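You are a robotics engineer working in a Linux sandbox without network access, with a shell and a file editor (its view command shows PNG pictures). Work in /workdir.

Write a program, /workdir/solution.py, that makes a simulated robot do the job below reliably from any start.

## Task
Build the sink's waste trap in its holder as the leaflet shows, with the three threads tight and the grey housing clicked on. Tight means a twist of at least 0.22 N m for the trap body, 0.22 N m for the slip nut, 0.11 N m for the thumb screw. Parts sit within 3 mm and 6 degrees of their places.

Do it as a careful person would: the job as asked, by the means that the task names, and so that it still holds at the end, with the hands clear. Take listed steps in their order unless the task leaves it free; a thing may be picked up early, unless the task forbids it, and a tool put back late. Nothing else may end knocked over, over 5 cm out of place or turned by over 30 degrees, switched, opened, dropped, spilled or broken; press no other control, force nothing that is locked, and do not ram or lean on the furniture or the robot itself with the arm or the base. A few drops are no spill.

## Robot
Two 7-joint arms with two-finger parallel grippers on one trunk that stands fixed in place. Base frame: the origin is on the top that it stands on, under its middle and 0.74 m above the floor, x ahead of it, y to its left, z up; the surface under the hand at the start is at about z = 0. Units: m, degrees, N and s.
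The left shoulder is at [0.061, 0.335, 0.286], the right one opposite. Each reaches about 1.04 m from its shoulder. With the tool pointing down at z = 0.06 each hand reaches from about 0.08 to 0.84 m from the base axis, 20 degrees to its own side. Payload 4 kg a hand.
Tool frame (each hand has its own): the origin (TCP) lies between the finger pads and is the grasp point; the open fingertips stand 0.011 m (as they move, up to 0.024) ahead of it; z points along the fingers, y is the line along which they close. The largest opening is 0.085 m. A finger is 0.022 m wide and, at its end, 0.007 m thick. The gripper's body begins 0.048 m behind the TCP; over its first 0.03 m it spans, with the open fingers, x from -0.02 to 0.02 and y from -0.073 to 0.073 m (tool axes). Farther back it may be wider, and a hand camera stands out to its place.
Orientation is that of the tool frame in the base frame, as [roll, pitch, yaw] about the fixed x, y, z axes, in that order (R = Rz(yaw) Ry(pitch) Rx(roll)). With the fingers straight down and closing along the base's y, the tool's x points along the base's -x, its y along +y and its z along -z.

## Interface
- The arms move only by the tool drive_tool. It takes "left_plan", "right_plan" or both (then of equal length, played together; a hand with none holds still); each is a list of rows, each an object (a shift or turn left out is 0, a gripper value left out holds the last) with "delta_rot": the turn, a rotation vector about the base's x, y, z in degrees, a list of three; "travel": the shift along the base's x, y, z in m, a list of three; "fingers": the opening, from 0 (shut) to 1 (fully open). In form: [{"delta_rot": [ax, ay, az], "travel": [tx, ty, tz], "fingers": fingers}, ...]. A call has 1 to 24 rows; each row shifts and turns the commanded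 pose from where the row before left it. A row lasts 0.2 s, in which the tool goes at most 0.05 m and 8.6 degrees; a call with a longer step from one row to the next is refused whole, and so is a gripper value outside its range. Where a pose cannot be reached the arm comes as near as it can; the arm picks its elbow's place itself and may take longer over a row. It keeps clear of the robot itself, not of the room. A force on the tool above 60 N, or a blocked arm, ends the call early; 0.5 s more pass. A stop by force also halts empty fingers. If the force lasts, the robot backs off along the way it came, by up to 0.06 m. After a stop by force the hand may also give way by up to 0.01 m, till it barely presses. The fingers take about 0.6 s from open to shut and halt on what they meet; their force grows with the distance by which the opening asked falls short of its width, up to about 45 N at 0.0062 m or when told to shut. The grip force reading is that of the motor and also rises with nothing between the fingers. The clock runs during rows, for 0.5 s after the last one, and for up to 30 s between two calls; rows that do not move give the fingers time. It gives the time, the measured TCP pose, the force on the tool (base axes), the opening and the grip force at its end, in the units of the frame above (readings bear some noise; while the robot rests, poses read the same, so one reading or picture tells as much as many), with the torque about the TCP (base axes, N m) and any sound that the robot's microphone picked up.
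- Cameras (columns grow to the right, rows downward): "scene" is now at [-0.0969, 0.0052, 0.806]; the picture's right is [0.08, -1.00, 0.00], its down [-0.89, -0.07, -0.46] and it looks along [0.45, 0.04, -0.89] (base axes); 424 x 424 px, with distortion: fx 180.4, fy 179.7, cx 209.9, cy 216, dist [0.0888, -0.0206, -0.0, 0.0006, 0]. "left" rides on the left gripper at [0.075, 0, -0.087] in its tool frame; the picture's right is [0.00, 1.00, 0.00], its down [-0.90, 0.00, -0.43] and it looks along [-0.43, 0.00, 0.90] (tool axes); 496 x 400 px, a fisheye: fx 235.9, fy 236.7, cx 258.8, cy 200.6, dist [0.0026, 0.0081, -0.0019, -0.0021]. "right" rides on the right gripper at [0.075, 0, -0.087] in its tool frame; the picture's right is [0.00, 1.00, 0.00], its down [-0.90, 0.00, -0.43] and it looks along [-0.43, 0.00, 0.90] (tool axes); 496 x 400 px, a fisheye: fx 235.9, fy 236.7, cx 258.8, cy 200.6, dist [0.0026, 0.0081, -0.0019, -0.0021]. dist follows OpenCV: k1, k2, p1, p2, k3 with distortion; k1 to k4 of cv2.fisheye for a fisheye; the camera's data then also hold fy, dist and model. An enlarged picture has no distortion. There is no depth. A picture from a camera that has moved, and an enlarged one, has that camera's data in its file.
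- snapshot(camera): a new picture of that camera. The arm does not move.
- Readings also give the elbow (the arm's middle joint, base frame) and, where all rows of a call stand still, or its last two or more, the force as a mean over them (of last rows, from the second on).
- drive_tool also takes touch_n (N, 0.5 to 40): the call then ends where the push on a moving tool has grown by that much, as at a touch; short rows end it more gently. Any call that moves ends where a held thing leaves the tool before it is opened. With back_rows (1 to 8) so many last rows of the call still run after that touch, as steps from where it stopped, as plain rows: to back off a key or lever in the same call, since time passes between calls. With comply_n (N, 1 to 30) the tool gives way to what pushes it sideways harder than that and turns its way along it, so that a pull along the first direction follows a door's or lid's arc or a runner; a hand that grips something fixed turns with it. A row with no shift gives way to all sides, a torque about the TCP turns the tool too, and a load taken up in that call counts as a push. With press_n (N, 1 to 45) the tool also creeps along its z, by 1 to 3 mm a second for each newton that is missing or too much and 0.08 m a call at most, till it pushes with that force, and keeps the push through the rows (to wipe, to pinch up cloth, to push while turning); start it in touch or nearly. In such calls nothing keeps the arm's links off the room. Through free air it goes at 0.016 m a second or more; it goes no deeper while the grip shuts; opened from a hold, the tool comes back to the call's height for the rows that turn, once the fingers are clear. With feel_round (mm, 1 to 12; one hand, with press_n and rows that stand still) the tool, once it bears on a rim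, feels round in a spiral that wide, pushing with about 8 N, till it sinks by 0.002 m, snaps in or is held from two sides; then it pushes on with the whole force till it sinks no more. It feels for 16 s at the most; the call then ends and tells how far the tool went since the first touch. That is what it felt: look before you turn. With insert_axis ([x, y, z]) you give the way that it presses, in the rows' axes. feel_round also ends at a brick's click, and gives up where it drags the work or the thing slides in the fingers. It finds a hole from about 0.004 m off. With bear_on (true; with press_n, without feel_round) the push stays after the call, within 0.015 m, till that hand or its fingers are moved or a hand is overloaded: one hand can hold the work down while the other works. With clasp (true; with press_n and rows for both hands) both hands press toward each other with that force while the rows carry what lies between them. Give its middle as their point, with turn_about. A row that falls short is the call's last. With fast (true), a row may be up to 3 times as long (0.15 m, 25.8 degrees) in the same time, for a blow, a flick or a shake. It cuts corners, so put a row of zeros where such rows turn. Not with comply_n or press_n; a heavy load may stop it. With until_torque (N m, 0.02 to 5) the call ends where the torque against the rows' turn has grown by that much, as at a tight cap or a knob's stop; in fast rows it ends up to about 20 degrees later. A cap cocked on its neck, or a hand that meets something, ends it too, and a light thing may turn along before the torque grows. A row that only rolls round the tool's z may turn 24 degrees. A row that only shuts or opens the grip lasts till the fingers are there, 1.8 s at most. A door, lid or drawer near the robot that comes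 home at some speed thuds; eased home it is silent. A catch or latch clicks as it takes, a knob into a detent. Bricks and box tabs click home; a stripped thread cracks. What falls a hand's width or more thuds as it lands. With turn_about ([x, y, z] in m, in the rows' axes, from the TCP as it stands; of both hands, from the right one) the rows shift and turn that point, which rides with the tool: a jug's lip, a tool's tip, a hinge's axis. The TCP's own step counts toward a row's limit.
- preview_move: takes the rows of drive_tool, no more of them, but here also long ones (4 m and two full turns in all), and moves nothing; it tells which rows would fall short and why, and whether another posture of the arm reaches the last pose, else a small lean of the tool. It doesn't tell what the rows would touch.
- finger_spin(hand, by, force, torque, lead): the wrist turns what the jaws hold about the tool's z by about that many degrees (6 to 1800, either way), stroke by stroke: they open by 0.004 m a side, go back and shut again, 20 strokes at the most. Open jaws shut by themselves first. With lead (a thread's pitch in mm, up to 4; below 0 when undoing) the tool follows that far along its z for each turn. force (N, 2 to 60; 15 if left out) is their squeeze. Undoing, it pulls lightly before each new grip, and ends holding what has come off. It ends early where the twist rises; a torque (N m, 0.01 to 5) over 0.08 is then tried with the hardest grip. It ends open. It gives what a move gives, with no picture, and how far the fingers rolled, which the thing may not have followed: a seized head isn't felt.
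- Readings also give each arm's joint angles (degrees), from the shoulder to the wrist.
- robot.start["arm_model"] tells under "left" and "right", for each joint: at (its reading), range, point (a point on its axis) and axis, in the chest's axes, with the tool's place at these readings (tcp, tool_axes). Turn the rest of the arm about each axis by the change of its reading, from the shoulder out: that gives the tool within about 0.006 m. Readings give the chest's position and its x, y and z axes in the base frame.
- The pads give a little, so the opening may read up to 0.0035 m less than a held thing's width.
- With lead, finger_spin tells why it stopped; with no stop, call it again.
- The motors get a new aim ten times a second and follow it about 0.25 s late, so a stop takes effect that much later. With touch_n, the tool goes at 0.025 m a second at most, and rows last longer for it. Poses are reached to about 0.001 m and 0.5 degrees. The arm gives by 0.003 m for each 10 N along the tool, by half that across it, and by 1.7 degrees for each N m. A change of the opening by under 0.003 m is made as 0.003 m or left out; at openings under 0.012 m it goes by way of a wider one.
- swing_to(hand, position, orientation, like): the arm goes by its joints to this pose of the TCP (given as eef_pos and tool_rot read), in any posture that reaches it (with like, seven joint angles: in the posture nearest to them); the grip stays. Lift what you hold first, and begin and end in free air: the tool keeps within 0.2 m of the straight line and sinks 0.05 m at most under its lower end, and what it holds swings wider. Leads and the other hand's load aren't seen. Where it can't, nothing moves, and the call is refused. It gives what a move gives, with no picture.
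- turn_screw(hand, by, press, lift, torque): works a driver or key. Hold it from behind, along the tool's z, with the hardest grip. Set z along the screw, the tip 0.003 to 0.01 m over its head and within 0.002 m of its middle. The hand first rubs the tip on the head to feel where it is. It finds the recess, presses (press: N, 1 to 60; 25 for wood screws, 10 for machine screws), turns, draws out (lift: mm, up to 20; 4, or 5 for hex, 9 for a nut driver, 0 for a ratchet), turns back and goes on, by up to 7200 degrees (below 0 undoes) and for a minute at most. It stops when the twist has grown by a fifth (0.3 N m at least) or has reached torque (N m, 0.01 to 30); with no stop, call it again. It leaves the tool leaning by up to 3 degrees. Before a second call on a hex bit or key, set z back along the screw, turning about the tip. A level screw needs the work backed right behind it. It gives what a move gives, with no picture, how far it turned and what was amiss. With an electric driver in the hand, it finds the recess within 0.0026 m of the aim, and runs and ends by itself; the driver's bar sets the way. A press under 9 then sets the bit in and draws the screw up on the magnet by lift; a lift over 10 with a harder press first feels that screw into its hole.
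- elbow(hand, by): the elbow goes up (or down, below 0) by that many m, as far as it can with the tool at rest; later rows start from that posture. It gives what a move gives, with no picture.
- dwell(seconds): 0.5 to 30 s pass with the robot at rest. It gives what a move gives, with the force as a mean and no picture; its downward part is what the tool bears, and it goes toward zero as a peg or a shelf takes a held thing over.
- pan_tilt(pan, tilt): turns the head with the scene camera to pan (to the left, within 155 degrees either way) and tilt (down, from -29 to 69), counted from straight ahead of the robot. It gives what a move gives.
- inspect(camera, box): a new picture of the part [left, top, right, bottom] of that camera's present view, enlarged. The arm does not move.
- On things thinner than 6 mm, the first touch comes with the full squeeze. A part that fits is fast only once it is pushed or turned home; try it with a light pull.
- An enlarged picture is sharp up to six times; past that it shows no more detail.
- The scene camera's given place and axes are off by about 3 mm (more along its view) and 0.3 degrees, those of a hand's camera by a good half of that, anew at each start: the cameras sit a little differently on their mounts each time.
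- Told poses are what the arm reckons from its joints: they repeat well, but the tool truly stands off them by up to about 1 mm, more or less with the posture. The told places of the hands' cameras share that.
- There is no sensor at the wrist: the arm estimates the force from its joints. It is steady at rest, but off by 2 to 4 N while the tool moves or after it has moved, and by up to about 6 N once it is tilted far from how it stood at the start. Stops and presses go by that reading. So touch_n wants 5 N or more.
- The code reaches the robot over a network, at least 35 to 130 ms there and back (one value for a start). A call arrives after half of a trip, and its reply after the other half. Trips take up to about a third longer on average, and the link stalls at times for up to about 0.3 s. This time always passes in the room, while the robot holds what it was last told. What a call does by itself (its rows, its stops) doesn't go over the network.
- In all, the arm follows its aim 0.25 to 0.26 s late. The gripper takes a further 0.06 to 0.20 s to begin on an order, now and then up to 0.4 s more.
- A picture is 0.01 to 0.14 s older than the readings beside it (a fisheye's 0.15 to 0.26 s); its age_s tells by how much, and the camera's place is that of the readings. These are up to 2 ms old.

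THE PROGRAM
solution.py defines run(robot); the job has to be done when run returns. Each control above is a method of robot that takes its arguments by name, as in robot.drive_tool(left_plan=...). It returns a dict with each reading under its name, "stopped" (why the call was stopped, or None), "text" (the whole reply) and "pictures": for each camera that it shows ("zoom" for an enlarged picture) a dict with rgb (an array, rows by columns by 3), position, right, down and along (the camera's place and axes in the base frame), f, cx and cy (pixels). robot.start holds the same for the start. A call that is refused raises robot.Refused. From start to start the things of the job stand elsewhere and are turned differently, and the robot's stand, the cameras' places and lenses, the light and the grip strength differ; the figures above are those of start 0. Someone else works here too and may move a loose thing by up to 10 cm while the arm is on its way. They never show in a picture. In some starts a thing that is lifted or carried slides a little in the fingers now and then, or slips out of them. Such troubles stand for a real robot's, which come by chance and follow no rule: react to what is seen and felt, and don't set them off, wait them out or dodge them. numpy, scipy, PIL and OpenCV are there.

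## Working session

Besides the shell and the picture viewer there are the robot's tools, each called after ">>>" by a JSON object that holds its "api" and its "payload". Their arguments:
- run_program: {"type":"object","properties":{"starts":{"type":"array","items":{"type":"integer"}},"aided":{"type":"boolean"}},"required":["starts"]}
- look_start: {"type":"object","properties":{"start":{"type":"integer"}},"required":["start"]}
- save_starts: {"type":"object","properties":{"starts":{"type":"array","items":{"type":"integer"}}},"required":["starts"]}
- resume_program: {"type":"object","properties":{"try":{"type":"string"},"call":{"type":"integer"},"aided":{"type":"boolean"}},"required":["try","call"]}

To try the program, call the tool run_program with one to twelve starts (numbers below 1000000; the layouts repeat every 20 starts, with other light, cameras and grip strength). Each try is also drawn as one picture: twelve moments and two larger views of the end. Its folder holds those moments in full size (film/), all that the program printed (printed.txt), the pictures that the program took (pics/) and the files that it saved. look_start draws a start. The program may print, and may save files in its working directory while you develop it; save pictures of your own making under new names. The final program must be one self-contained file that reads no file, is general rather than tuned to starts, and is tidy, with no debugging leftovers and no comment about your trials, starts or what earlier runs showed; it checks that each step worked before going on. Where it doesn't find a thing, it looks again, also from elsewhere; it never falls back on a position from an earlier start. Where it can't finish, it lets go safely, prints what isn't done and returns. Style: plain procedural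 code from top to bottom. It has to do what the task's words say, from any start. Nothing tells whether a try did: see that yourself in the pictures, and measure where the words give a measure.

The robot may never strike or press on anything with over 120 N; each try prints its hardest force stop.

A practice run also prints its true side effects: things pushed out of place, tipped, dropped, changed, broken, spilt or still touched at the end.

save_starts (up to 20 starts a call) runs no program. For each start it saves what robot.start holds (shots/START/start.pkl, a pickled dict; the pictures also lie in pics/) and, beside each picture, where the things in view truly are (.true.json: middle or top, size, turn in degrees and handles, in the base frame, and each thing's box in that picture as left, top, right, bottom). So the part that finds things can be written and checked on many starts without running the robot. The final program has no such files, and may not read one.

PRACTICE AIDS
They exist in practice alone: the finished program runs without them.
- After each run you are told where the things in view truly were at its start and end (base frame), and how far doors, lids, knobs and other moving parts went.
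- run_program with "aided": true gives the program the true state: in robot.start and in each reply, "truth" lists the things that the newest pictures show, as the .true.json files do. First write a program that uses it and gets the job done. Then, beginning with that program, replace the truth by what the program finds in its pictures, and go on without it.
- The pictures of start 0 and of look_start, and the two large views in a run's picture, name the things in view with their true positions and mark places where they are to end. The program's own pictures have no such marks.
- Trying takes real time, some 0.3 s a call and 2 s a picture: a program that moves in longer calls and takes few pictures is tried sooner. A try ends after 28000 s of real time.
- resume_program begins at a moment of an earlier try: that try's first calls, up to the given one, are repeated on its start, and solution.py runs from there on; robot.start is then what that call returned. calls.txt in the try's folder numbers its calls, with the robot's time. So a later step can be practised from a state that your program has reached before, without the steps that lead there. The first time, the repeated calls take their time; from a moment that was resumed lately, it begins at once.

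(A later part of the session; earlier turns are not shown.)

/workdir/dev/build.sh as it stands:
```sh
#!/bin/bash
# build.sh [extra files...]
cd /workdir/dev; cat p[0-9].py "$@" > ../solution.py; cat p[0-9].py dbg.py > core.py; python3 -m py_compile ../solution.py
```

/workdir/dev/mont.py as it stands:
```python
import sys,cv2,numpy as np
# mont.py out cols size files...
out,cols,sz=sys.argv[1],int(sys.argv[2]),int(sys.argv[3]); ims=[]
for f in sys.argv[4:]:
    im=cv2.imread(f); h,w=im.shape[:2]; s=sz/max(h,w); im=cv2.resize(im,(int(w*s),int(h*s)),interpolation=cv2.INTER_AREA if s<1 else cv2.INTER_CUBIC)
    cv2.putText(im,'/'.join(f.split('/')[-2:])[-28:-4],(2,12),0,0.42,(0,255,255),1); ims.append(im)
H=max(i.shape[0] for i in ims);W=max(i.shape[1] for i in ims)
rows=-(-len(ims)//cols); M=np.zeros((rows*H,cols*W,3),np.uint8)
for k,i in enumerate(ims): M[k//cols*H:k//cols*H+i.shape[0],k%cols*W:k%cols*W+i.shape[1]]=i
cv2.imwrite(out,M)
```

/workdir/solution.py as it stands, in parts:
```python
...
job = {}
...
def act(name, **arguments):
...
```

View /tmp/a.png

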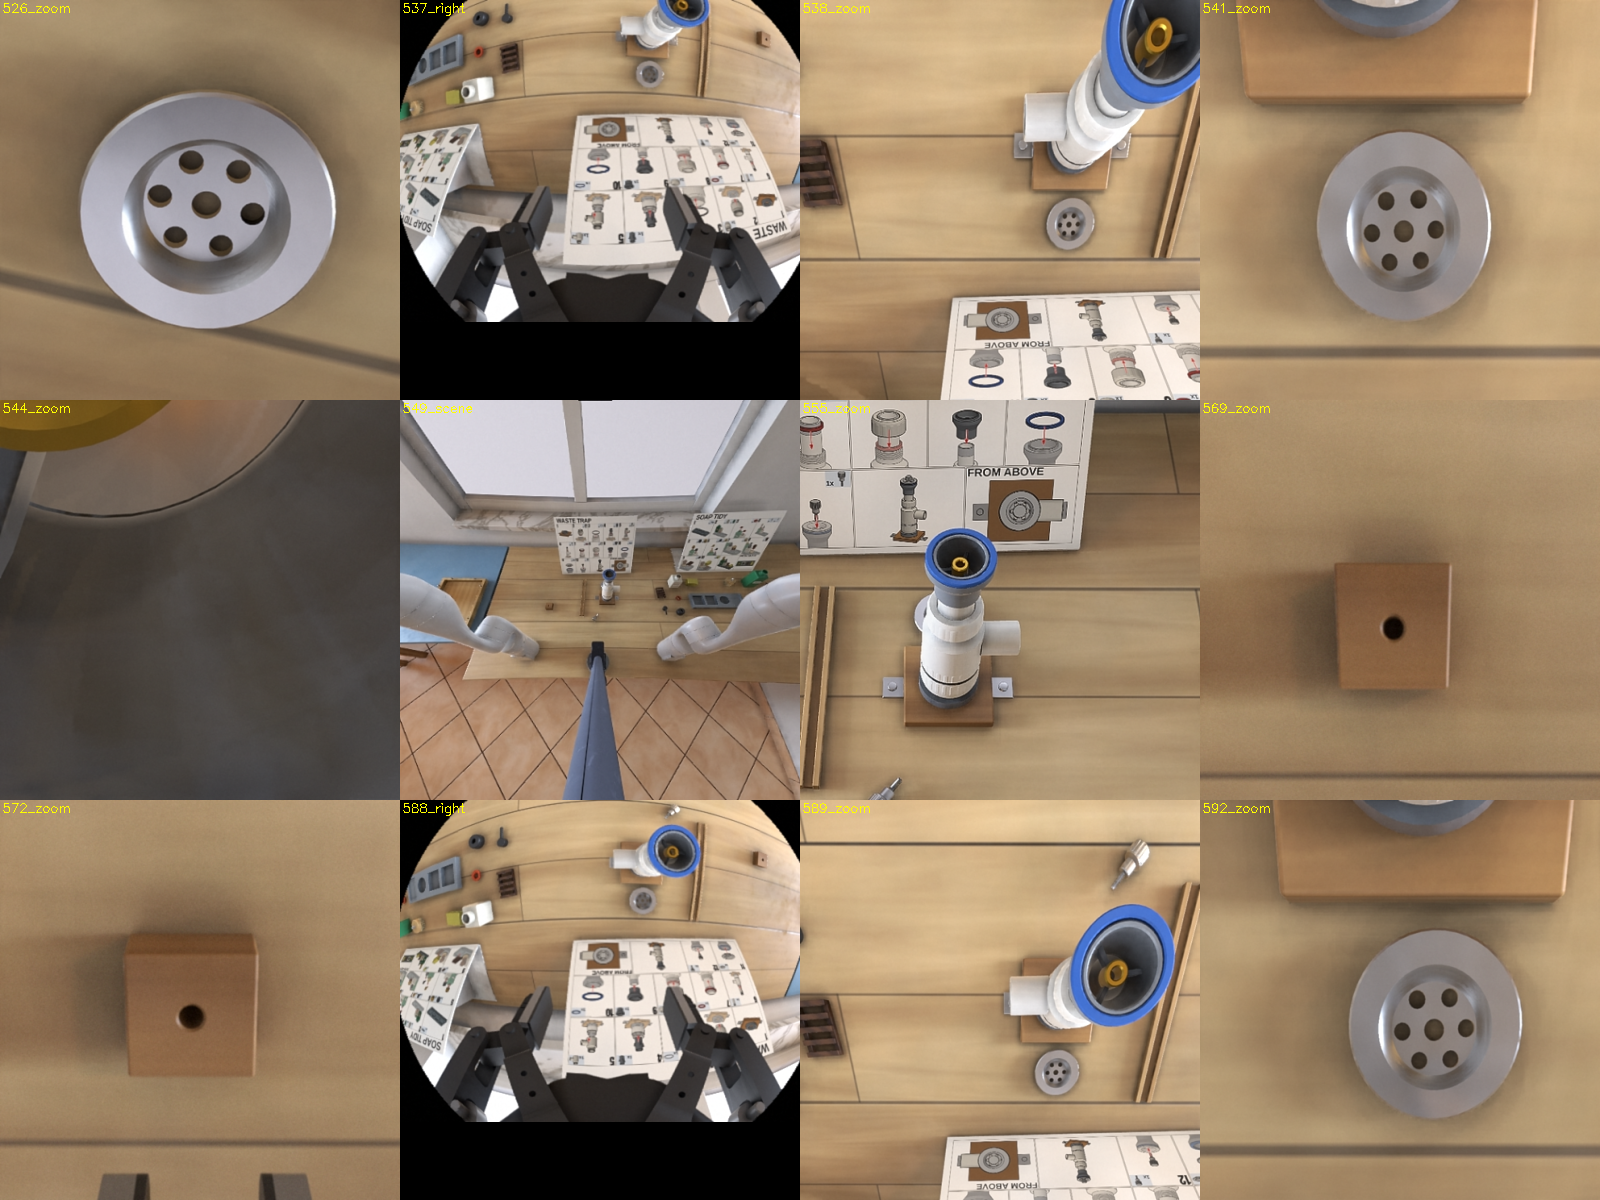

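```bash
cd /workdir/runs/083_start507; ls pics | sed 's/\.json//; s/\.png//' | uniq | tail -42 | tr '\n' ' '; cd pics; python3 ../../../dev/mont.py /tmp/a.png 6 270 $(ls *.png | tail -36)
```

```text
396_zoom 400_zoom 415_zoom 424_zoom 437_zoom 442_zoom 451_zoom 454_zoom 462_zoom 470_zoom 484_zoom 488_zoom 497_zoom 499_zoom 509_zoom 519_zoom 523_zoom 532_zoom 538_zoom 555_left 556_zoom 560_zoom 563_zoom 573_zoom 588_right 589_zoom 592_zoom 595_zoom 604_zoom 616_zoom 617_zoom 618_zoom 629_zoom 633_zoom 644_zoom 647_zoom 650_zoom 653_zoom 656_zoom 659_zoom 663_zoom 669_zoom 
```

View /tmp/a.png

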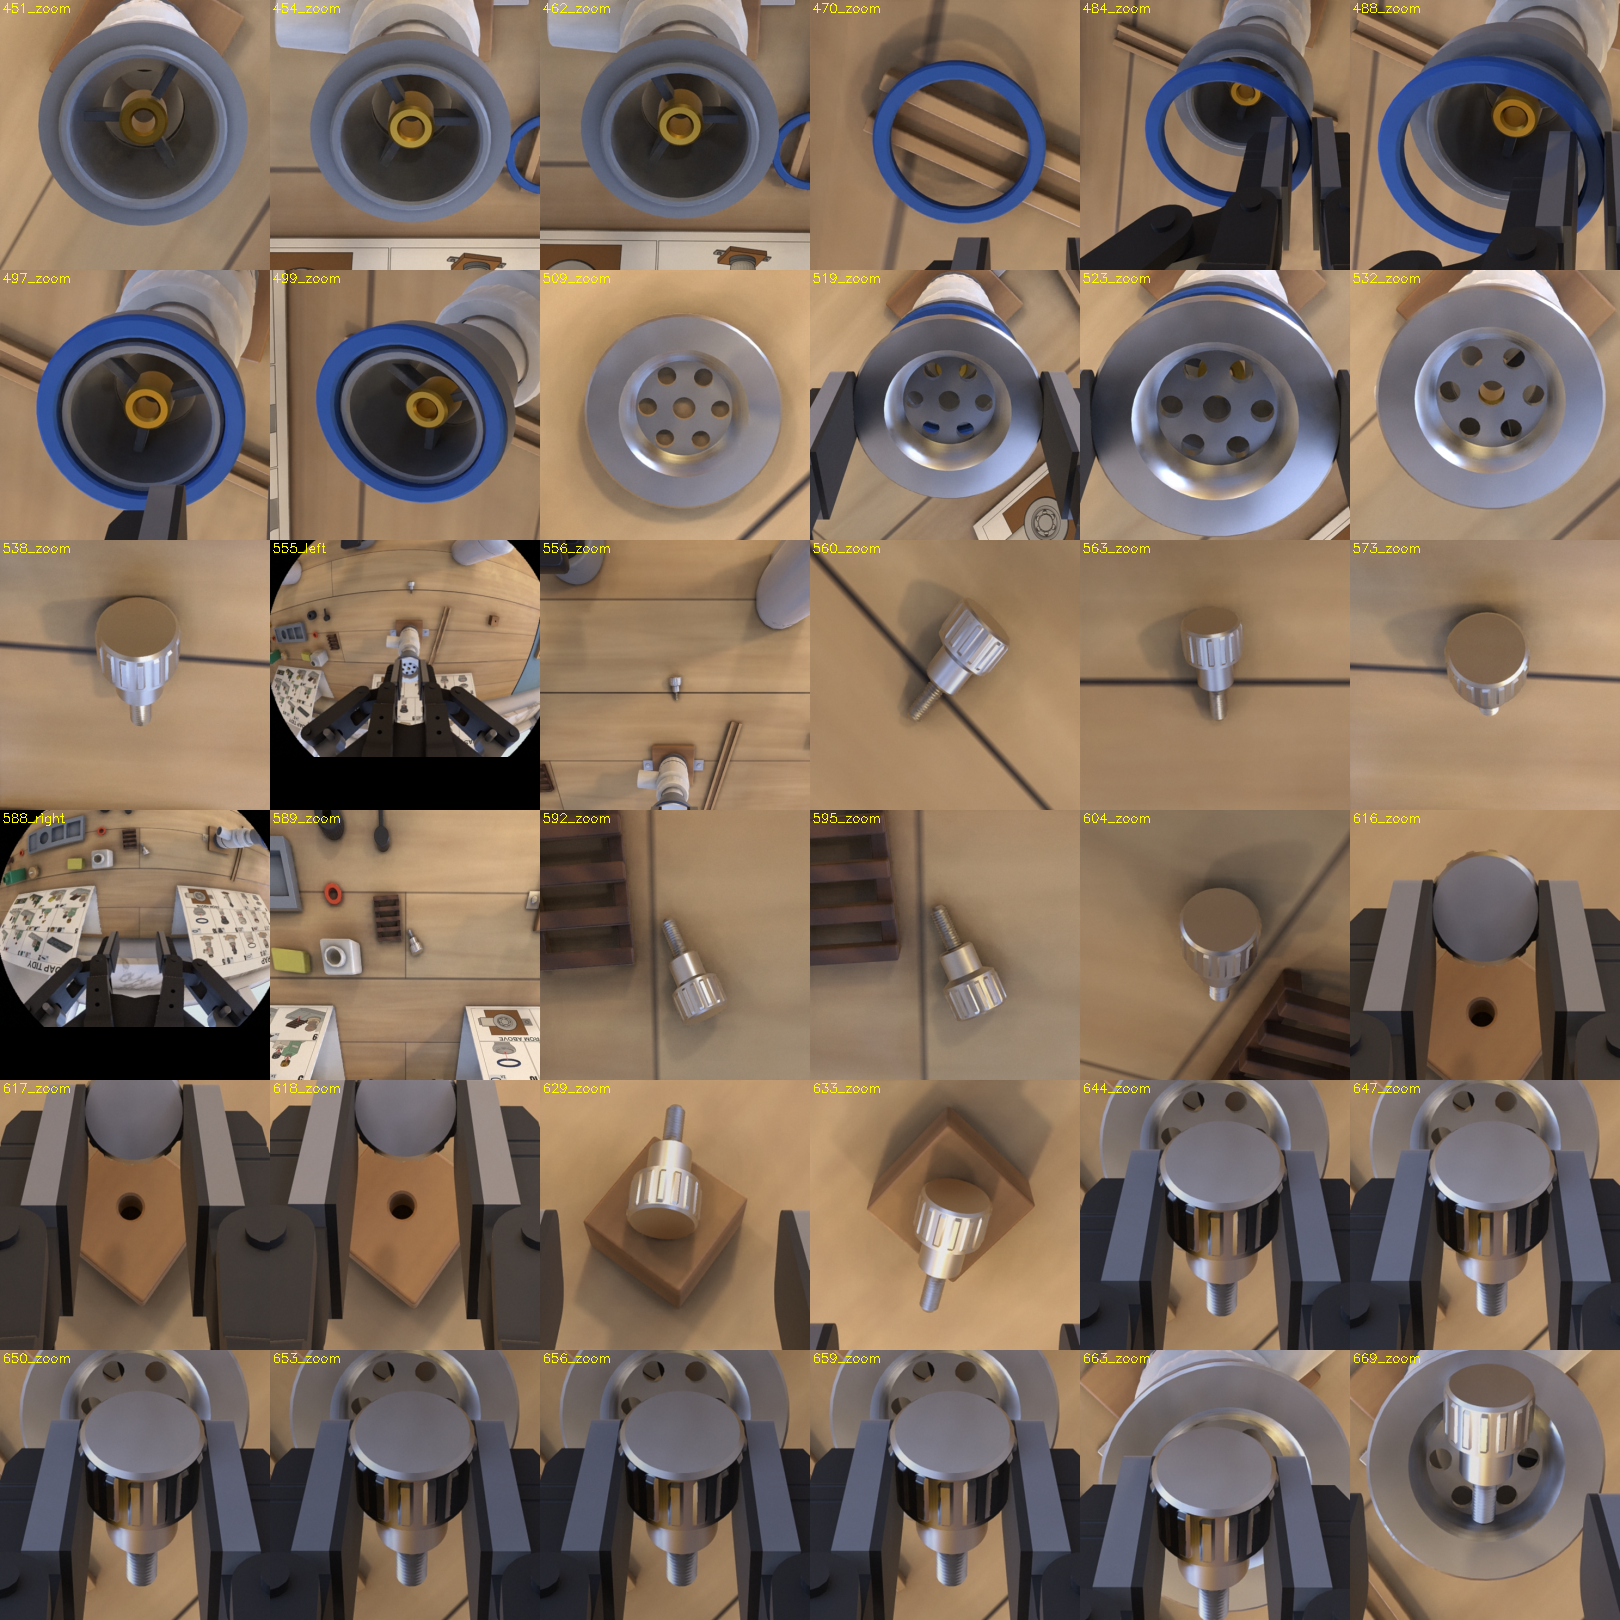

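```bash
cd /workdir/runs/083_start503/pics; python3 ../../../dev/mont.py /tmp/a.png 5 320 013_zoom.png 174_zoom.png 194_right.png 195_zoom.png 199_zoom.png 202_zoom.png 213_zoom.png 223_zoom.png 239_zoom.png 242_zoom.png 247_zoom.png 260_zoom.png 269_zoom.png 278_zoom.png 297_right.png 298_zoom.png 302_zoom.png 305_zoom.png 314_zoom.png 326_zoom.png
```

```text
(no output)
```

View /tmp/a.png

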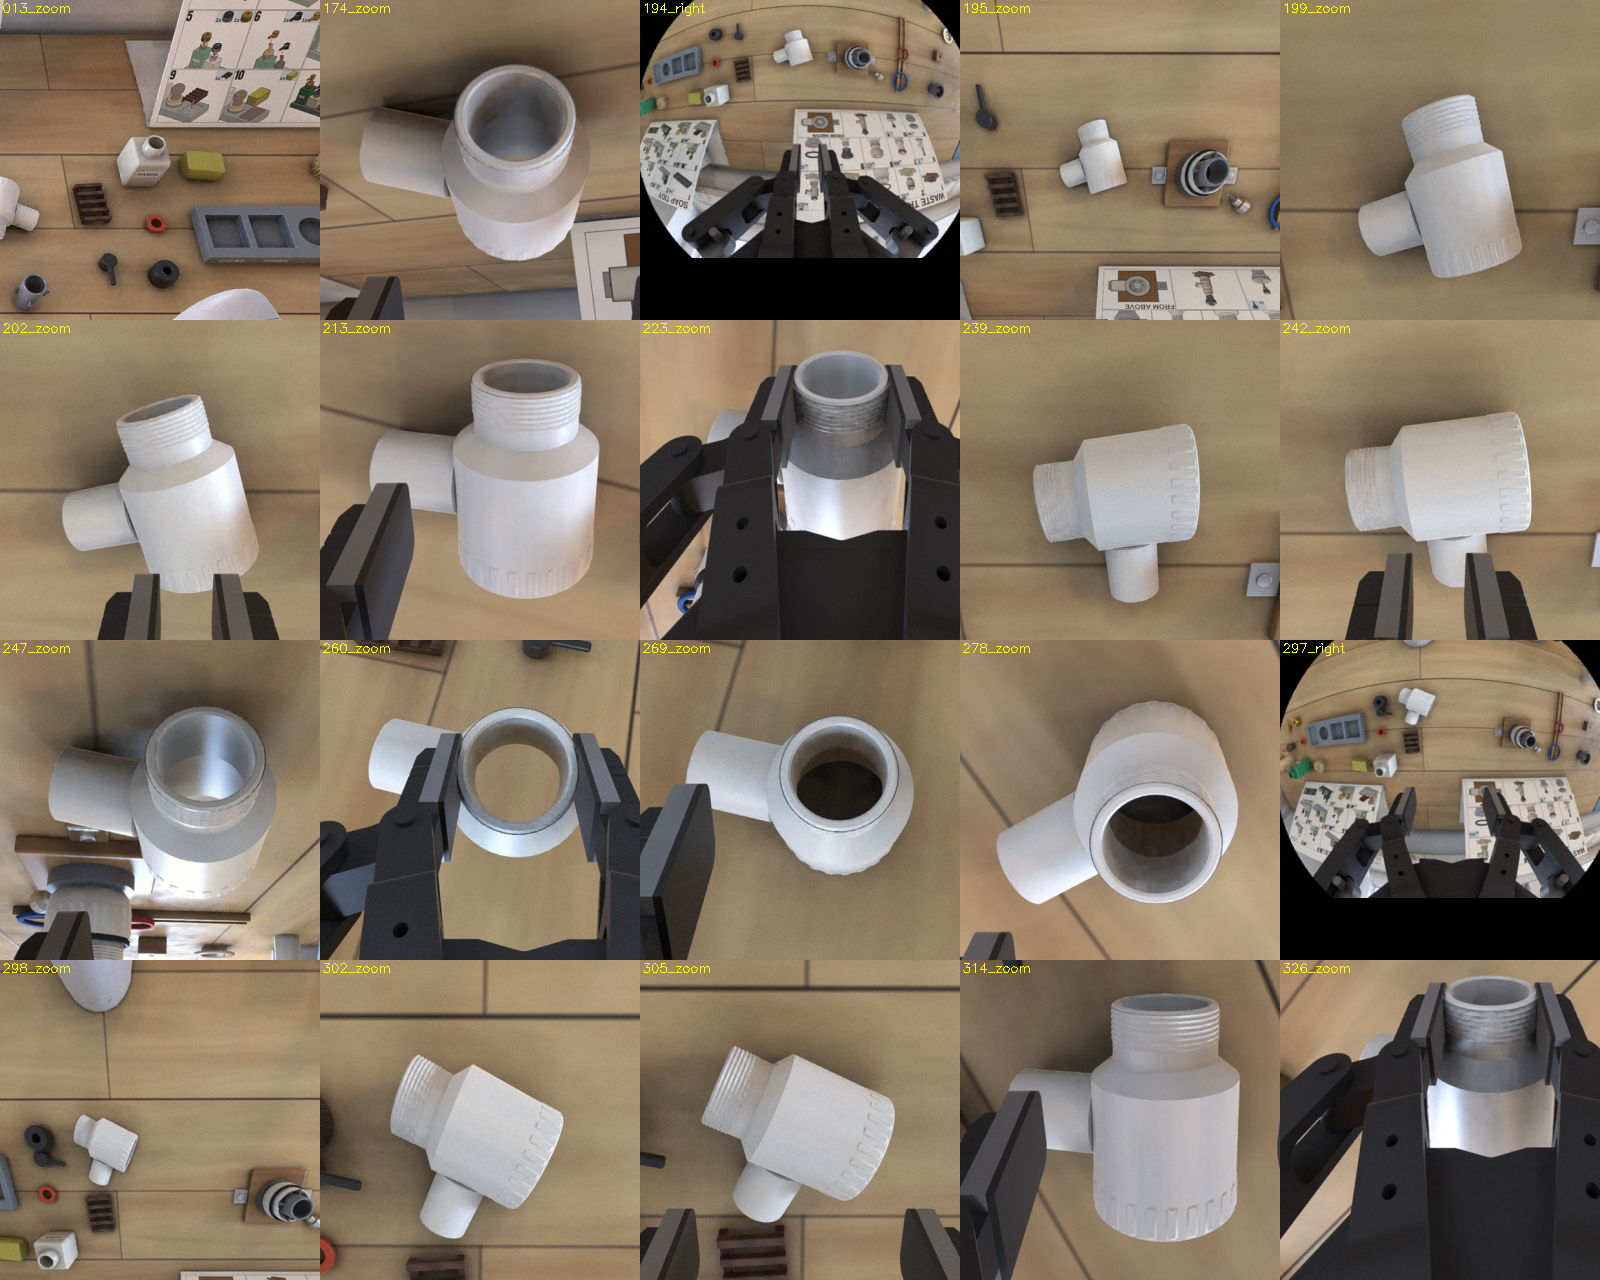

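```bash
cd /workdir/runs; ls -d 07[0-5]_* 06[5-9]_* | tr '\n' ' '; echo; grep -h -A60 '> pick_up screw' 07[0-5]_*/log.txt 06[0-9]_*/log.txt 2>/dev/null | grep -E 'pick_up screw|held screw|feel_round|!!' | sed 's/  */ /g' | cut -c1-170 | head -70; cat 083_start507/pics/616_zoom.json; sed -n 555,600p 083_start507/calls.txt | tr '\n' ';'
```

```text
065_start120 065_start121 065_start122 065_start123 065_start125 065_start126 065_start127 065_start129 066_start127 067_start120 068_start122 069_start122 069_start127 070_start122 070_start127 071_start201 071_start203 071_start205 071_start207 071_start209 071_start211 071_start213 071_start215 071_start217 071_start219 071_start222 071_start228 072_start300 072_start301 072_start302 072_start303 072_start304 072_start305 072_start306 072_start307 072_start308 072_start309 073_start305 074_start305 074_start310 074_start311 074_start312 074_start313 074_start314 074_start315 074_start316 074_start317 074_start318 074_start319 074_start325 075_start312 
 186 442.4 > pick_up screw right lean 55 w 20.2 room 15.8
 202 479.0 held screw q=0.70 [288.4 264.1 55.7] tilt 1.4 yaw 150 moved [-0.9 0.5 -0.4] | TRUE [289.0 264.0 77.0] tilt 0 yaw -28.0 z [56.0 97.0] err [-1.1 0.1 -0.8]
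 213 494.0 > pick_up screw right lean 0 w 20.2 room 11.4
 230 531.5 held screw q=0.81 [290.4 263.0 54.6] tilt 0.3 yaw -0 moved [1.0 -0.5 -1.1] | TRUE [291.0 264.0 76.0] tilt 0 yaw -178.0 z [56.0 97.0] err [-0.6 -1.0 -0.9]
 443 1313.9 > pick_up screw right lean 55 w 20.2 room 16.7
 465 1364.8 held screw q=0.85 [287.6 465.8 54.9] tilt 0.2 yaw 60 moved [-0.1 0.1 0.0] | TRUE [286.0 465.0 76.0] tilt 0 yaw -121.0 z [55.0 96.0] err [1.6 0.8 -0.6]
 472 1374.4 > pick_up screw left lean 0 w 20.2 room 7.4
 490 1412.0 held screw q=0.79 [289.1 466.2 54.3] tilt 0.7 yaw 60 moved [0.1 -0.1 -0.5] | TRUE [289.0 466.0 75.0] tilt 0 yaw -120.0 z [55.0 96.0] err [0.2 0.4 -0.2]
 447 1060.1 > pick_up screw left lean 45 w 20.2 room 19.7
 470 1116.2 held screw q=0.86 [286.9 467.3 56.0] tilt 0.2 yaw 120 moved [-0.7 0.6 0.0] | TRUE [288.0 467.0 76.0] tilt 0 yaw -62.0 z [56.0 97.0] err [-1.1 0.4 0.5]
 477 1126.0 > pick_up screw left lean 0 w 20.2 room 7.2
 492 1159.0 held screw q=0.83 [345.9 150.2 249.7] tilt 0.1 yaw 120 moved [-0.2 0.2 0.1] | TRUE [347.0 150.0 271.0] tilt 0 yaw -62.0 z [250.0 291.0] err [-1.1 0.2 -0.8]
 496 1163.4 held screw q=0.82 [346.8 151.4 227.9] tilt 0.1 yaw 120 moved [-0.1 -0.2 -0.2] | TRUE [348.0 151.0 249.0] tilt 0 yaw -62.0 z [228.0 269.0] err [-1.2 0.4 -0.6]
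 446 1052.6 > pick_up screw left lean 45 w 20.2 room 18.6
 466 1098.6 held screw q=0.78 [289.1 263.8 56.2] tilt 0.2 yaw 90 moved [-0.2 -0.3 0.3] | TRUE [289.0 264.0 77.0] tilt 0 yaw -91.0 z [56.0 98.0] err [0.2 -0.2 -0.3]
 473 1108.5 > pick_up screw right lean 0 w 20.2 room 11.7
 491 1145.5 held screw q=0.78 [348.4 -50.7 249.5] tilt 0.6 yaw 90 moved [0.6 -0.2 -0.7] | TRUE [348.0 -51.0 271.0] tilt 0 yaw -92.0 z [250.0 291.0] err [0.5 0.2 -1.0]
 495 1149.6 held screw q=0.77 [348.3 -50.0 227.9] tilt 0.4 yaw 90 moved [-0.2 -0.2 0.2] | TRUE [348.0 -50.0 249.0] tilt 1 yaw -92.0 z [228.0 269.0] err [0.2 -0.0 -0.6]
 529 1207.0 > pick_up screw right lean 65 w 20.2 room 9.1
 548 1258.4 held screw q=0.81 [193.4 419.7 55.1] tilt 0.0 yaw 120 moved [0.9 0.1 -0.7] | TRUE [192.0 420.0 76.0] tilt 0 yaw -59.0 z [56.0 97.0] err [1.4 -0.3 -0.4]
 559 1273.3 > pick_up screw right lean 15 w 20.2 room 10.6
 573 1298.1 held screw q=0.81 [249.2 100.7 249.7] tilt 0.3 yaw 120 moved [0.3 0.8 0.0] | TRUE [248.0 100.0 270.0] tilt 0 yaw -59.0 z [250.0 291.0] err [1.3 0.7 0.2]
 577 1301.8 held screw q=0.82 [249.9 100.3 228.1] tilt 0.3 yaw 120 moved [0.2 0.2 0.0] | TRUE [248.0 100.0 249.0] tilt 0 yaw -59.0 z [228.0 269.0] err [1.8 0.3 -0.4]
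 459 1093.3 > pick_up screw right lean 55 w 20.2 room 16.7
 481 1145.1 held screw q=0.84 [287.6 462.8 55.8] tilt 0.1 yaw 60 moved [0.0 0.7 0.0] | TRUE [287.0 462.0 76.0] tilt 0 yaw -122.0 z [56.0 97.0] err [0.6 0.8 0.3]
 489 1156.2 > pick_up screw left lean 0 w 20.2 room 7.3
 508 1197.3 held screw q=0.81 [348.9 150.9 249.0] tilt 1.1 yaw 60 moved [0.4 0.6 -0.4] | TRUE [348.0 150.0 270.0] tilt 1 yaw -122.0 z [249.0 291.0] err [1.1 1.2 -0.5]
 512 1201.7 held screw q=0.80 [347.6 151.1 226.6] tilt 0.6 yaw 60 moved [-0.2 0.5 -1.5] | TRUE [347.0 150.0 249.0] tilt 0 yaw -122.0 z [229.0 270.0] err [0.5 1.3 -1.9]
 483 1161.8 > pick_up screw left lean 90 w 41.0 room 24.4
 497 1193.9 held screw q=0.65 [200.4 -28.5 49.6] tilt 92.0 yaw -54 moved [-0.2 -1.0 -0.6] | TRUE [190.0 -10.0 50.0] tilt 89 yaw -78.0 z [40.0 60.0] err [-0.4 -1.0 -1.1]
 516 1231.7 > pick_up screw right lean 56 w 20.2 room 21.3
 531 1268.1 held screw q=0.84 [288.0 264.2 55.8] tilt 0.0 yaw 150 moved [-0.4 -0.8 0.0] | TRUE [287.0 265.0 77.0] tilt 1 yaw -16.0 z [57.0 98.0] err [1.0 -0.8 -0.7]
 539 1278.7 > pick_up screw right lean 0 w 20.2 room 11.4
 556 1304.6 held screw q=0.82 [349.2 -51.0 249.6] tilt 0.3 yaw 150 moved [0.5 -0.5 -0.2] | TRUE [348.0 -50.0 270.0] tilt 0 yaw -16.0 z [250.0 291.0] err [1.1 -1.1 0.1]
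 560 1308.9 held screw q=0.82 [347.3 -50.6 227.3] tilt 0.2 yaw 150 moved [-0.3 0.0 -0.5] | TRUE [346.0 -50.0 249.0] tilt 0 yaw -16.0 z [228.0 269.0] err [1.3 -0.6 -1.2]
 455 1059.1 > pick_up screw right lean 90 w 41.0 room 25.0
 471 1090.5 held screw q=0.74 [149.7 228.2 49.9] tilt 91.1 yaw -179 moved [0.4 -2.0 -0.6] | TRUE [169.0 230.0 50.0] tilt 91 yaw 67.0 z [40.0 61.0] err [1.2 -1.5 -0.5]
 493 1144.0 > pick_up screw right lean 44 w 20.2 room 25.0
 510 1179.4 held screw q=0.76 [292.7 265.7 54.3] tilt 1.2 yaw 30 moved [3.5 1.6 -1.5] | TRUE [292.0 266.0 75.0] tilt 1 yaw -169.0 z [54.0 95.0] err [1.1 -0.4 -0.2]
 520 1193.7 > pick_up screw right lean 0 w 20.2 room 11.6
 532 1214.6 held screw q=0.81 [348.6 -50.1 246.3] tilt 0.3 yaw 30 moved [1.1 0.0 -3.4] | TRUE [347.0 -49.0 267.0] tilt 0 yaw -169.0 z [247.0 288.0] err [1.5 -1.2 -0.2]
 536 1218.7 held screw q=0.82 [346.8 -50.8 227.0] tilt 0.3 yaw 30 moved [-0.7 -0.1 -0.6] | TRUE [346.0 -50.0 249.0] tilt 0 yaw -169.0 z [228.0 269.0] err [0.8 -0.7 -1.5]
 483 1128.8 > pick_up screw right lean 45 w 20.2 room 19.7
 500 1163.1 held screw q=0.83 [287.7 265.8 56.2] tilt 0.3 yaw 30 moved [0.8 -1.4 0.0] | TRUE [287.0 267.0 77.0] tilt 0 yaw -149.0 z [56.0 97.0] err [0.7 -1.2 -0.3]
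 511 1178.1 > pick_up screw right lean 0 w 20.2 room 11.6
 526 1211.1 held screw q=0.81 [348.6 -51.2 249.1] tilt 0.7 yaw 30 moved [1.0 -0.6 -0.8] | TRUE [348.0 -51.0 270.0] tilt 1 yaw -149.0 z [250.0 291.0] err [0.6 -0.5 -0.4]
 530 1215.2 held screw q=0.80 [348.7 -52.1 227.5] tilt 0.2 yaw 30 moved [0.1 0.2 -0.4] | TRUE [348.0 -51.0 249.0] tilt 0 yaw -149.0 z [229.0 270.0] err [0.8 -1.0 -1.0]
 438 999.0 > pick_up screw right lean 90 w 41.0 room 25.0
 452 1020.4 held screw q=0.67 [392.8 219.4 48.2] tilt 92.3 yaw -158 moved [0.6 -0.3 -1.3] | TRUE [411.0 229.0 49.0] tilt 89 yaw -126.0 z [39.0 60.0] err [-0.2 0.1 -1.6]
 470 1055.4 > pick_up screw left lean 46 w 20.2 room 20.8
 486 1088.9 held screw q=0.73 [287.7 270.6 55.9] tilt 1.5 yaw 60 moved [0.7 2.0 -0.1] | TRUE [287.0 269.0 76.0] tilt 1 yaw -99.0 z [55.0 97.0] err [0.2 1.5 0.3]
 497 1103.9 > pick_up screw right lean 0 w 20.2 room 11.7
 516 1140.2 held screw q=0.84 [347.6 -48.7 249.0] tilt 0.1 yaw 60 moved [0.0 0.3 -0.8] | TRUE [348.0 -49.0 270.0] tilt 0 yaw -99.0 z [250.0 291.0] err [-0.4 0.3 -0.5]
 520 1144.2 held screw q=0.84 [347.7 -48.8 228.6] tilt 0.2 yaw 60 moved [0.1 -0.0 0.3] | TRUE [348.0 -49.0 250.0] tilt 0 yaw -99.0 z [229.0 270.0] err [-0.3 0.2 -0.9]
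 423 1004.7 > pick_up screw left lean 45 w 20.2 room 20.8
 448 1054.7 held screw q=0.80 [288.4 167.4 54.9] tilt 0.2 yaw 60 moved [0.4 0.7 -0.9] | TRUE [288.0 166.0 75.0] tilt 1 yaw -118.0 z [54.0 96.0] err [0.4 1.5 0.4]
 459 1069.9 > pick_up screw right lean 0 w 20.2 room 11.4
 478 1108.3 held screw q=0.83 [348.8 -149.0 249.2] tilt 0.3 yaw 60 moved [0.4 0.3 -0.5] | TRUE [348.0 -149.0 270.0] tilt 0 yaw -118.0 z [249.0 291.0] err [0.7 -0.1 -0.3]
 482 1112.8 held screw q=0.83 [348.4 -150.0 227.7] tilt 0.2 yaw 60 moved [0.3 -0.3 -0.2] | TRUE [347.0 -150.0 249.0] tilt 0 yaw -118.0 z [228.0 269.0] err [1.4 0.1 -0.8]
 456 1078.8 > pick_up screw right lean 45 w 20.2 room 16.9
 476 1122.3 held screw q=0.71 [288.9 166.7 56.4] tilt 1.7 yaw 180 moved [-0.0 0.4 0.4] | TRUE [289.0 166.0 77.0] tilt 0 yaw -2.0 z [56.0 97.0] err [0.4 1.0 -0.1]
 487 1137.9 > pick_up screw right lean 0 w 20.2 room 11.7
 501 1166.1 held screw q=0.83 [349.0 -148.9 248.2] tilt 0.8 yaw -180 moved [0.4 0.3 -0.9] | TRUE [349.0 -149.0 270.0] tilt 1 yaw -2.0 z [249.0 290.0] err [0.1 0.4 -1.3]
 505 1170.2 held screw q=0.82 [349.4 -150.2 228.3] tilt 0.3 yaw 180 moved [-0.3 0.2 0.3] | TRUE [349.0 -151.0 249.0] tilt 1 yaw -2.0 z [229.0 270.0] err [0.3 0.7 -0.2]
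 461 1105.2 > pick_up screw right lean 55 w 20.2 room 16.5
 483 1153.5 held screw q=0.63 [286.5 266.4 55.6] tilt 1.5 yaw 150 moved [-0.7 0.3 -0.2] | TRUE [288.0 266.0 76.0] tilt 0 yaw -32.0 z [55.0 96.0] err [-2.1 0.3 0.1]
 493 1167.9 > pick_up screw right lean 0 w 20.2 room 11.7
 507 1196.3 held screw q=0.80 [347.1 -50.0 249.5] tilt 0.1 yaw 150 moved [-0.0 -0.3 -0.0] | TRUE [347.0 -50.0 270.0] tilt 0 yaw -32.0 z [249.0 291.0] err [0.1 0.0 -0.0]
 511 1200.5 held screw q=0.83 [347.2 -49.8 227.9] tilt 0.3 yaw 150 moved [0.3 -0.2 -0.2] | TRUE [347.0 -49.0 249.0] tilt 0 yaw -32.0 z [228.0 269.0] err [0.2 -0.7 -0.6]
 512 1172.0 > pick_up screw right lean 90 w 41.0 room 11.1
{"position": [0.3106, 0.4391, 0.2157], "right": [0.7957, 0.6056, -0.0016], "down": [0.5467, -0.7193, -0.4287], "along": [-0.2608, 0.3403, -0.9035], "f": 1341.2, "cx": 255.9, "cy": 15.6, "age_s": 0.184}555 1289.0 s drive_tool;556 1289.1 s inspect;557 1293.0 s drive_tool;558 1294.4 s drive_tool;559 1295.6 s drive_tool;560 1296.8 s drive_tool;561 1297.6 s drive_tool;562 1299.6 s drive_tool;563 1300.8 s swing_to;564 1303.8 s swing_to;565 1306.7 s swing_to;566 1307.7 s swing_to;567 1309.0 s drive_tool;568 1309.0 s inspect;569 1309.3 s inspect;570 1309.6 s inspect;571 1311.7 s drive_tool;572 1313.1 s drive_tool;573 1314.5 s drive_tool;574 1315.9 s drive_tool;575 1317.3 s drive_tool;576 1318.7 s drive_tool;577 1324.5 s drive_tool;578 1326.5 s drive_tool;579 1327.5 s drive_tool;580 1330.1 s drive_tool;581 1330.2 s inspect;582 1331.6 s drive_tool;583 1343.2 s swing_to;584 1344.4 s drive_tool;585 1344.5 s inspect;586 1349.2 s drive_tool;587 1350.6 s drive_tool;588 1352.0 s drive_tool;589 1353.2 s drive_tool;590 1354.4 s drive_tool;591 1356.0 s drive_tool;592 1357.6 s drive_tool;593 1361.2 s swing_to;594 1362.4 s drive_tool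;595 1362.5 s inspect;596 1363.5 s swing_to;597 1364.7 s drive_tool;598 1364.8 s inspect;599 1365.8 s swing_to;600 1367.0 s drive_tool;
```

```bash
cd /workdir/dev; ls -t *.py | head -20; cat y2.py | head -60; cat z1.py | head -40; cat ed.py
```

```text
core.py
p7.py
z2.py
p4.py
z1.py
p6.py
y2.py
p3.py
log.py
y1.py
p1.py
x6.py
x5.py
t7.py
x4.py
x3.py
x2.py
x1.py
w3.py
w2.py
from lib import *
bad=0;n=0;ts=[]
for f in sorted(glob.glob('/workdir/runs/0[5-7]*_start*/v*_body.pkl')):
    if int(f.split('/')[3][:3])<59: continue
    v=pickle.load(open(f,'rb')); t=v['truth'].get('trap body')
    if not t or t['tilt']>20: continue
    name,pose,others=v['items'][0]
    if attitude_of(pose) or norm((middle_of(name,pose)-t['centre'])[:2])>0.025: continue
    v=load_view(f); job['poses']=v['poses']
    t0=time.time(); p=turned_to_outlet(v,pose,others); ts.append(time.time()-t0)
    fr=resting_freedoms('body',p) if 'held' not in f else all_freedoms('body',p)
    q1,p=refine([v],'body',p,fr,others,1.5); q0=refine([v],'body',pose,fr,others,0.6)[0]
    e0=wrap(heading(pose[:3,0])-t['yaw']); e1=wrap(heading(p[:3,0])-t['yaw']); n+=1
    if abs(e0)>3 or abs(e1)>3: print(f[14:], f'old {e0:.0f} q {q0:.2f} new {e1:.0f} q {q1:.2f}')
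print(n,np.mean(ts))


def run(robot):
    job.update(robot=robot, now=robot.start, load={})
    hand = 'right'
    def truth():
        r = act('snapshot', camera=hand)
        y = [t['yaw'] for n in ('thumb screw', 'waste housing') for t in r.get('truth') or [] if t['name'] == n]
        return wrap(y[0] - y[1] + 90)
    def undo():
        set_fingers(hand, 0.03)
        j = joints_of(hand)[6]
        back = heading(tool_of(hand)[:3, 0]) - home
        drive(hand, [{'delta_rot': [0, 0, -wrap(back) / 8]}] * 8)
        angle = truth()
        set_fingers(hand, 0)
        drive(hand, [{'delta_rot': [0, 0, (25 - angle) / 14]}] * 14)
        set_fingers(hand, 0.03)
    home = heading(tool_of(hand)[:3, 0])
    print('start', truth())
    for torque in (0.04, 0.08, 0.11, 0.15, 0.2) * 3:
        undo()
        a = truth()
        r = act('finger_spin', hand=hand, by=150, force=30, torque=torque, lead=1)
        print(torque, a, '->', truth(), (r['stopped'] or '')[-32:], r.get('heard') or '', r.get('fingers rolled'), r.get('strokes'))
    for k in range(4):
        r = act('finger_spin', hand=hand, by=360, force=60, torque=1, lead=0.1)
        print('hard', truth(), r['stopped'], r.get('heard'), r.get('fingers rolled'), r.get('strokes'))
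def sub(f, a, b, n=1):
    s = open('/workdir/dev/' + f).read()
    assert s.count(a) >= 1, (f, a[:60])
    assert n == 0 or s.count(a) == n, (f, a[:60], s.count(a))
    open('/workdir/dev/' + f, 'w').write(s.replace(a, b))
def cut(f, start, end, new):
    s = open('/workdir/dev/' + f).read()
    assert s.count(start) == 1, (f, start, s.count(start))
    i = s.index(start); k = s.index(end, i + len(start)) if end else len(s)
    open('/workdir/dev/' + f, 'w').write(s[:i] + new + s[k:])
```

```bash
cd /workdir/dev; cat lib.py; cd ../runs/083_start507/pics; python3 ../../../dev/mont.py /tmp/a.png 3 520 604_zoom.png 616_zoom.png 617_zoom.png 629_zoom.png 633_zoom.png 644_zoom.png; for n in 604 616 617 629 633 644; do cat ${n}_zoom.json; echo; done
```

```text
import sys, glob, pickle, os, time
os.chdir('/tmp')
src = ''.join(open(f).read() for f in sorted(glob.glob('/workdir/dev/p[0-9].py')))
exec(compile(src, 'prog', 'exec'))
np.set_printoptions(precision=4, suppress=True, linewidth=200)
_l = open('/workdir/dev/log.py').read()
exec(_l[_l.index('TN = '):_l.index('L = {')]); L = {}
exec(_l[_l.index('def mm('):_l.index('def tr(')]); exec(_l[_l.index('def restore('):_l.index('_run = run')])
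def rundir(k): return glob.glob(f'/workdir/runs/{k}*')[0]
def load_job(k, n=0):
    fs = sorted(glob.glob(rundir(k) + '/job_*.pkl')); f = [f for f in fs if int(os.path.basename(f)[4:8]) <= n] or fs[:1]
    return restore(f[-1])
def load_view(f):
    v = pickle.load(open(f, 'rb')); v['rgb'] = cv2.imdecode(v.pop('png'), 1)[:, :, ::-1].astype(np.float32)
    v['tones'] = tones(cv2.GaussianBlur(v['rgb'], (0, 0), 1.0)) - v['table']; return v
def overlay(view, items, scale=1):
    im = cv2.resize(np.ascontiguousarray(view['rgb'][:, :, ::-1]).astype(np.uint8), None, fx=scale, fy=scale, interpolation=cv2.INTER_CUBIC)
    for name, pose, others, boxes in items:
        p, w = visible_edges(view, name, pose, others, 2 * MM)
        for u in (project(view, apply(pose, p)) + .5) * scale - .5: cv2.circle(im, tuple(int(round(x * 8)) for x in u), 6, (0, 255, 0), -1, cv2.LINE_AA, 3)
    return im
import json
def load_pic(k, tag, camera):
    f = glob.glob(rundir(k) + f'/pics/{tag}_*.json')[0]
    p = json.load(open(f)); p['rgb'] = cv2.imread(f[:-4] + 'png')[:, :, ::-1]
    return view_of(p, camera)
{"position": [0.5404, -0.0479, 0.1493], "right": [0.4308, -0.9025, -0.0], "down": [-0.5744, -0.2743, 0.7712], "along": [-0.696, -0.3322, -0.6366], "f": 1357.3, "cx": 261.9, "cy": 398.9, "age_s": 0.184}
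{"position": [0.3106, 0.4391, 0.2157], "right": [0.7957, 0.6056, -0.0016], "down": [0.5467, -0.7193, -0.4287], "along": [-0.2608, 0.3403, -0.9035], "f": 1341.2, "cx": 255.9, "cy": 15.6, "age_s": 0.184}
{"position": [0.3106, 0.4391, 0.2157], "right": [0.7958, 0.6056, -0.0016], "down": [0.5467, -0.7193, -0.4287], "along": [-0.2608, 0.3403, -0.9035], "f": 1240.3, "cx": 252.6, "cy": -96.5, "age_s": 0.208}
{"position": [0.3325, 0.4106, 0.2309], "right": [0.7869, 0.6172, -0.0028], "down": [0.5542, -0.7084, -0.437], "along": [-0.2715, 0.3422, -0.8995], "f": 1361.3, "cx": 243.3, "cy": 116.0, "age_s": 0.188}
{"position": [0.3414, 0.412, 0.2262], "right": [-0.7052, -0.709, -0.0005], "down": [-0.64, 0.6364, 0.4305], "along": [-0.3049, 0.3039, -0.9026], "f": 1371.7, "cx": 261.7, "cy": 324.0, "age_s": 0.192}
{"position": [0.3834, 0.1275, 0.4057], "right": [-0.7149, -0.697, 0.0565], "down": [-0.6856, 0.7145, 0.1394], "along": [-0.1376, 0.0609, -0.9886], "f": 1339.2, "cx": 267.9, "cy": 15.6, "age_s": 0.197}
```

View /tmp/a.png

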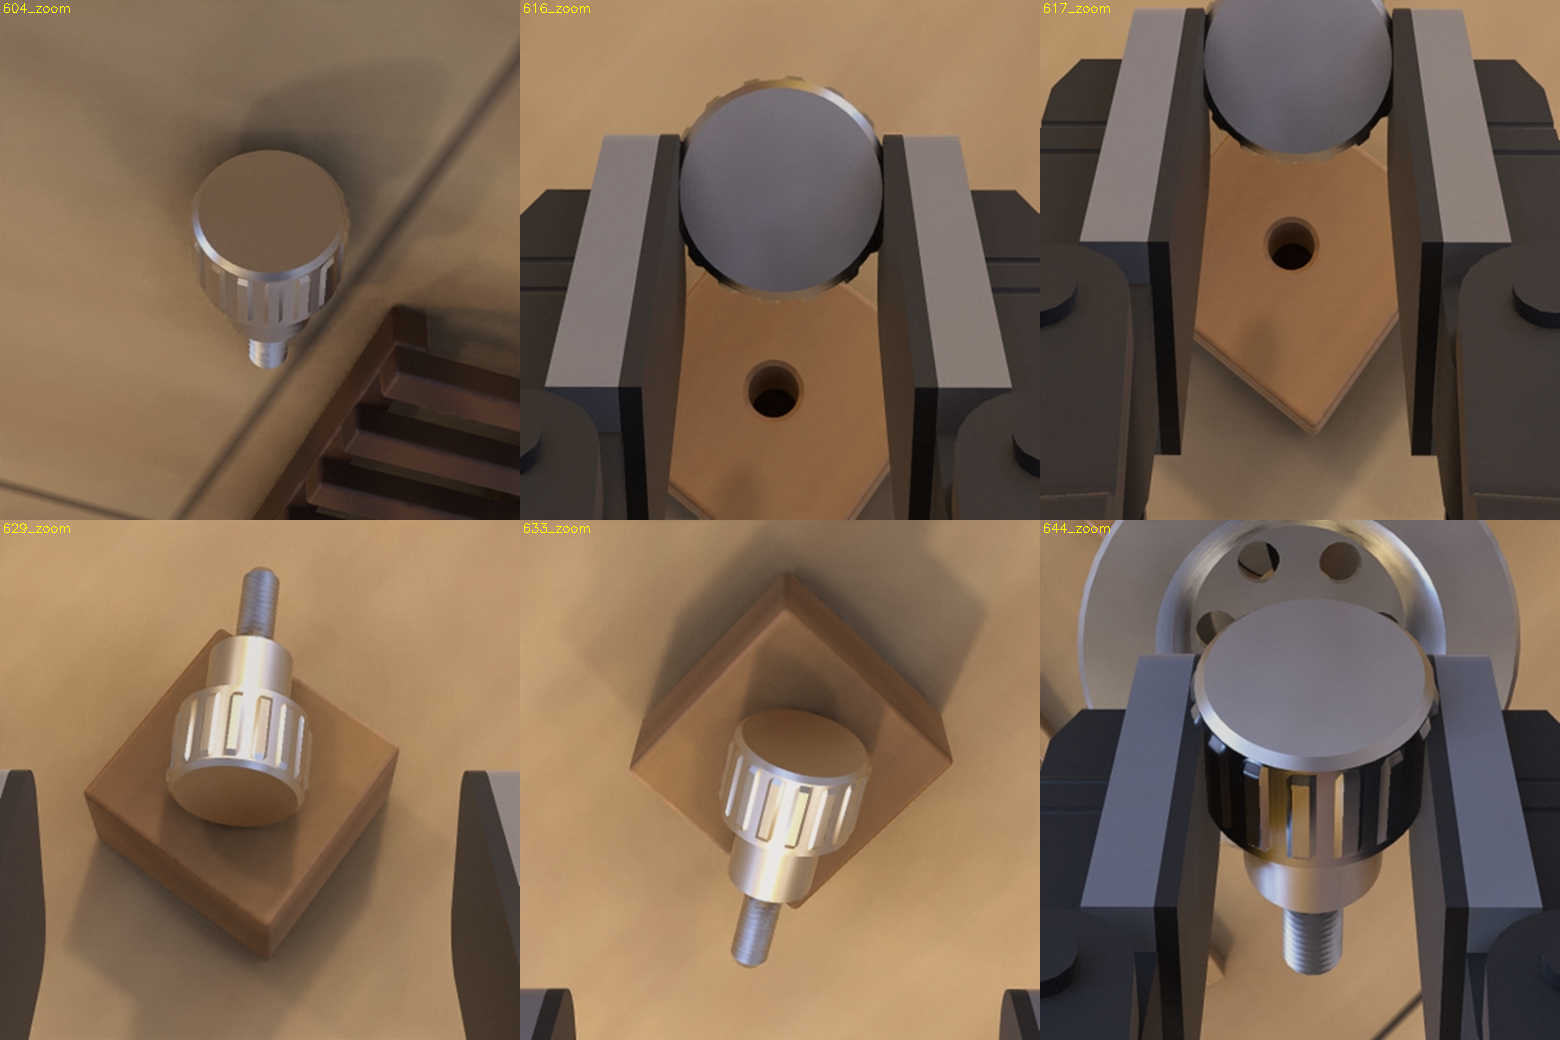

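```bash
cd /workdir/dev; cp ../solution.py bak/clean_083.py; cat > z3.py <<'EOF'


def run(robot):
    job.update(robot=robot, now=robot.start, load={})
    for k in range(1):
        r = act('snapshot', camera='right')
        print(r['right_eef_pos'], r['right_tool_rot'], r['right_gripper_width'], r['right_gripper_force'])
        for t in r.get('truth') or []:
            if 'screw' in t['name']: print(t)
    act('inspect', camera='right', box=[200, 140, 320, 260])
EOF
./build.sh z3.py
```

```text
(no output)
```

>>> {"api": "resume_program", "payload": {"try": "083_start507", "call": 576, "aided": true}}

```text
start 507: the program crashed; ended at 1319 s after 1 calls; force stops 0; side effects: trap screw is still touched; picture: runs/084_start507/film.png
truly, at the start (base frame, m): trap cup middle [0.244, 0.009, 0.031], turned 47.0 degrees; cup seal middle [0.29, 0.271, 0.011], turned -101.0 degrees; dip tube middle [0.475, 0.157, 0.03], turned 108.0 degrees; inlet pipe middle [0.229, 0.097, 0.048], turned 114.0 degrees; pipe washer middle [0.373, 0.254, 0.012], turned -101.0 degrees; waste gasket middle [0.457, 0.237, 0.011], turned -101.0 degrees; waste strainer middle [0.158, 0.426, 0.006], turned 103.0 degrees; trap body middle [0.415, -0.035, 0.025], turned 66.0 degrees; slip nut middle [0.383, 0.392, 0.012], turned -174.0 degrees; waste housing middle [0.178, 0.294, 0.023], turned 179.0 degrees; thumb screw middle [0.2, 0.152, 0.01], turned 7.0 degrees; trap leaflet middle [0.622, 0.21, 0.133], turned -90.0 degrees; seal rest middle [0.373, 0.254, 0.005], turned -101.0 degrees; screw block middle [0.288, 0.465, 0.011], turned -90.0 degrees; soap grate middle [0.378, -0.155, 0.007], turned -86.0 degrees; short flask middle [0.438, -0.235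, 0.04], turned -90.0 degrees
truly, at the end (base frame, m): trap cup middle [0.348, 0.15, 0.043], turned 27.0 degrees; cup seal middle [0.348, 0.15, 0.059], turned -112.0 degrees; dip tube middle [0.348, 0.15, 0.067], turned 101.0 degrees; inlet pipe middle [0.348, 0.15, 0.145], turned 113.0 degrees; pipe washer middle [0.348, 0.15, 0.146], turned -97.0 degrees; waste gasket middle [0.348, 0.15, 0.219], turned -100.0 degrees; waste strainer middle [0.349, 0.151, 0.219], turned 103.0 degrees; trap body middle [0.346, 0.133, 0.102], turned -96.0 degrees; slip nut middle [0.348, 0.15, 0.141], turned -176.0 degrees; waste housing middle [0.348, 0.15, 0.198], turned 179.0 degrees; thumb screw middle [0.283, 0.471, 0.042], turned -87.0 degrees; screw block middle [0.288, 0.465, 0.011], turned -90.0 degrees; seal rest middle [0.372, 0.253, 0.005], turned -102.0 degrees; long pump tube middle [0.408, -0.764, 0.07], turned -90.0 degrees; short pump tube middle [0.408, -0.816, 0.085], turned -90.0 degrees; pump block middle [0.408, -0.79, 0.047], turned -90.0 degrees
Traceback (most recent call last):
  File "solution.py", line 2563, in run
    print(r['right_eef_pos'], r['right_tool_rot'], r['right_gripper_width'], r['right_gripper_force'])
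          ~^^^^^^^^^^^^^^^^^
KeyError: 'right_eef_pos'
```

```bash
cd /workdir/dev; cat > z3.py <<'EOF'


def run(robot):
    job.update(robot=robot, now=robot.start, load={})
    r = robot.start
    print(r['right_eef_pos'], r['right_tool_rot'], r['right_gripper_width'], r['right_gripper_force'])
    r = act('snapshot', camera='right')
    for t in r.get('truth') or []:
        if 'screw' in t['name']: print(t)
    act('inspect', camera='right', box=[200, 140, 320, 260])
EOF
./build.sh z3.py
```

```text
(no output)
```

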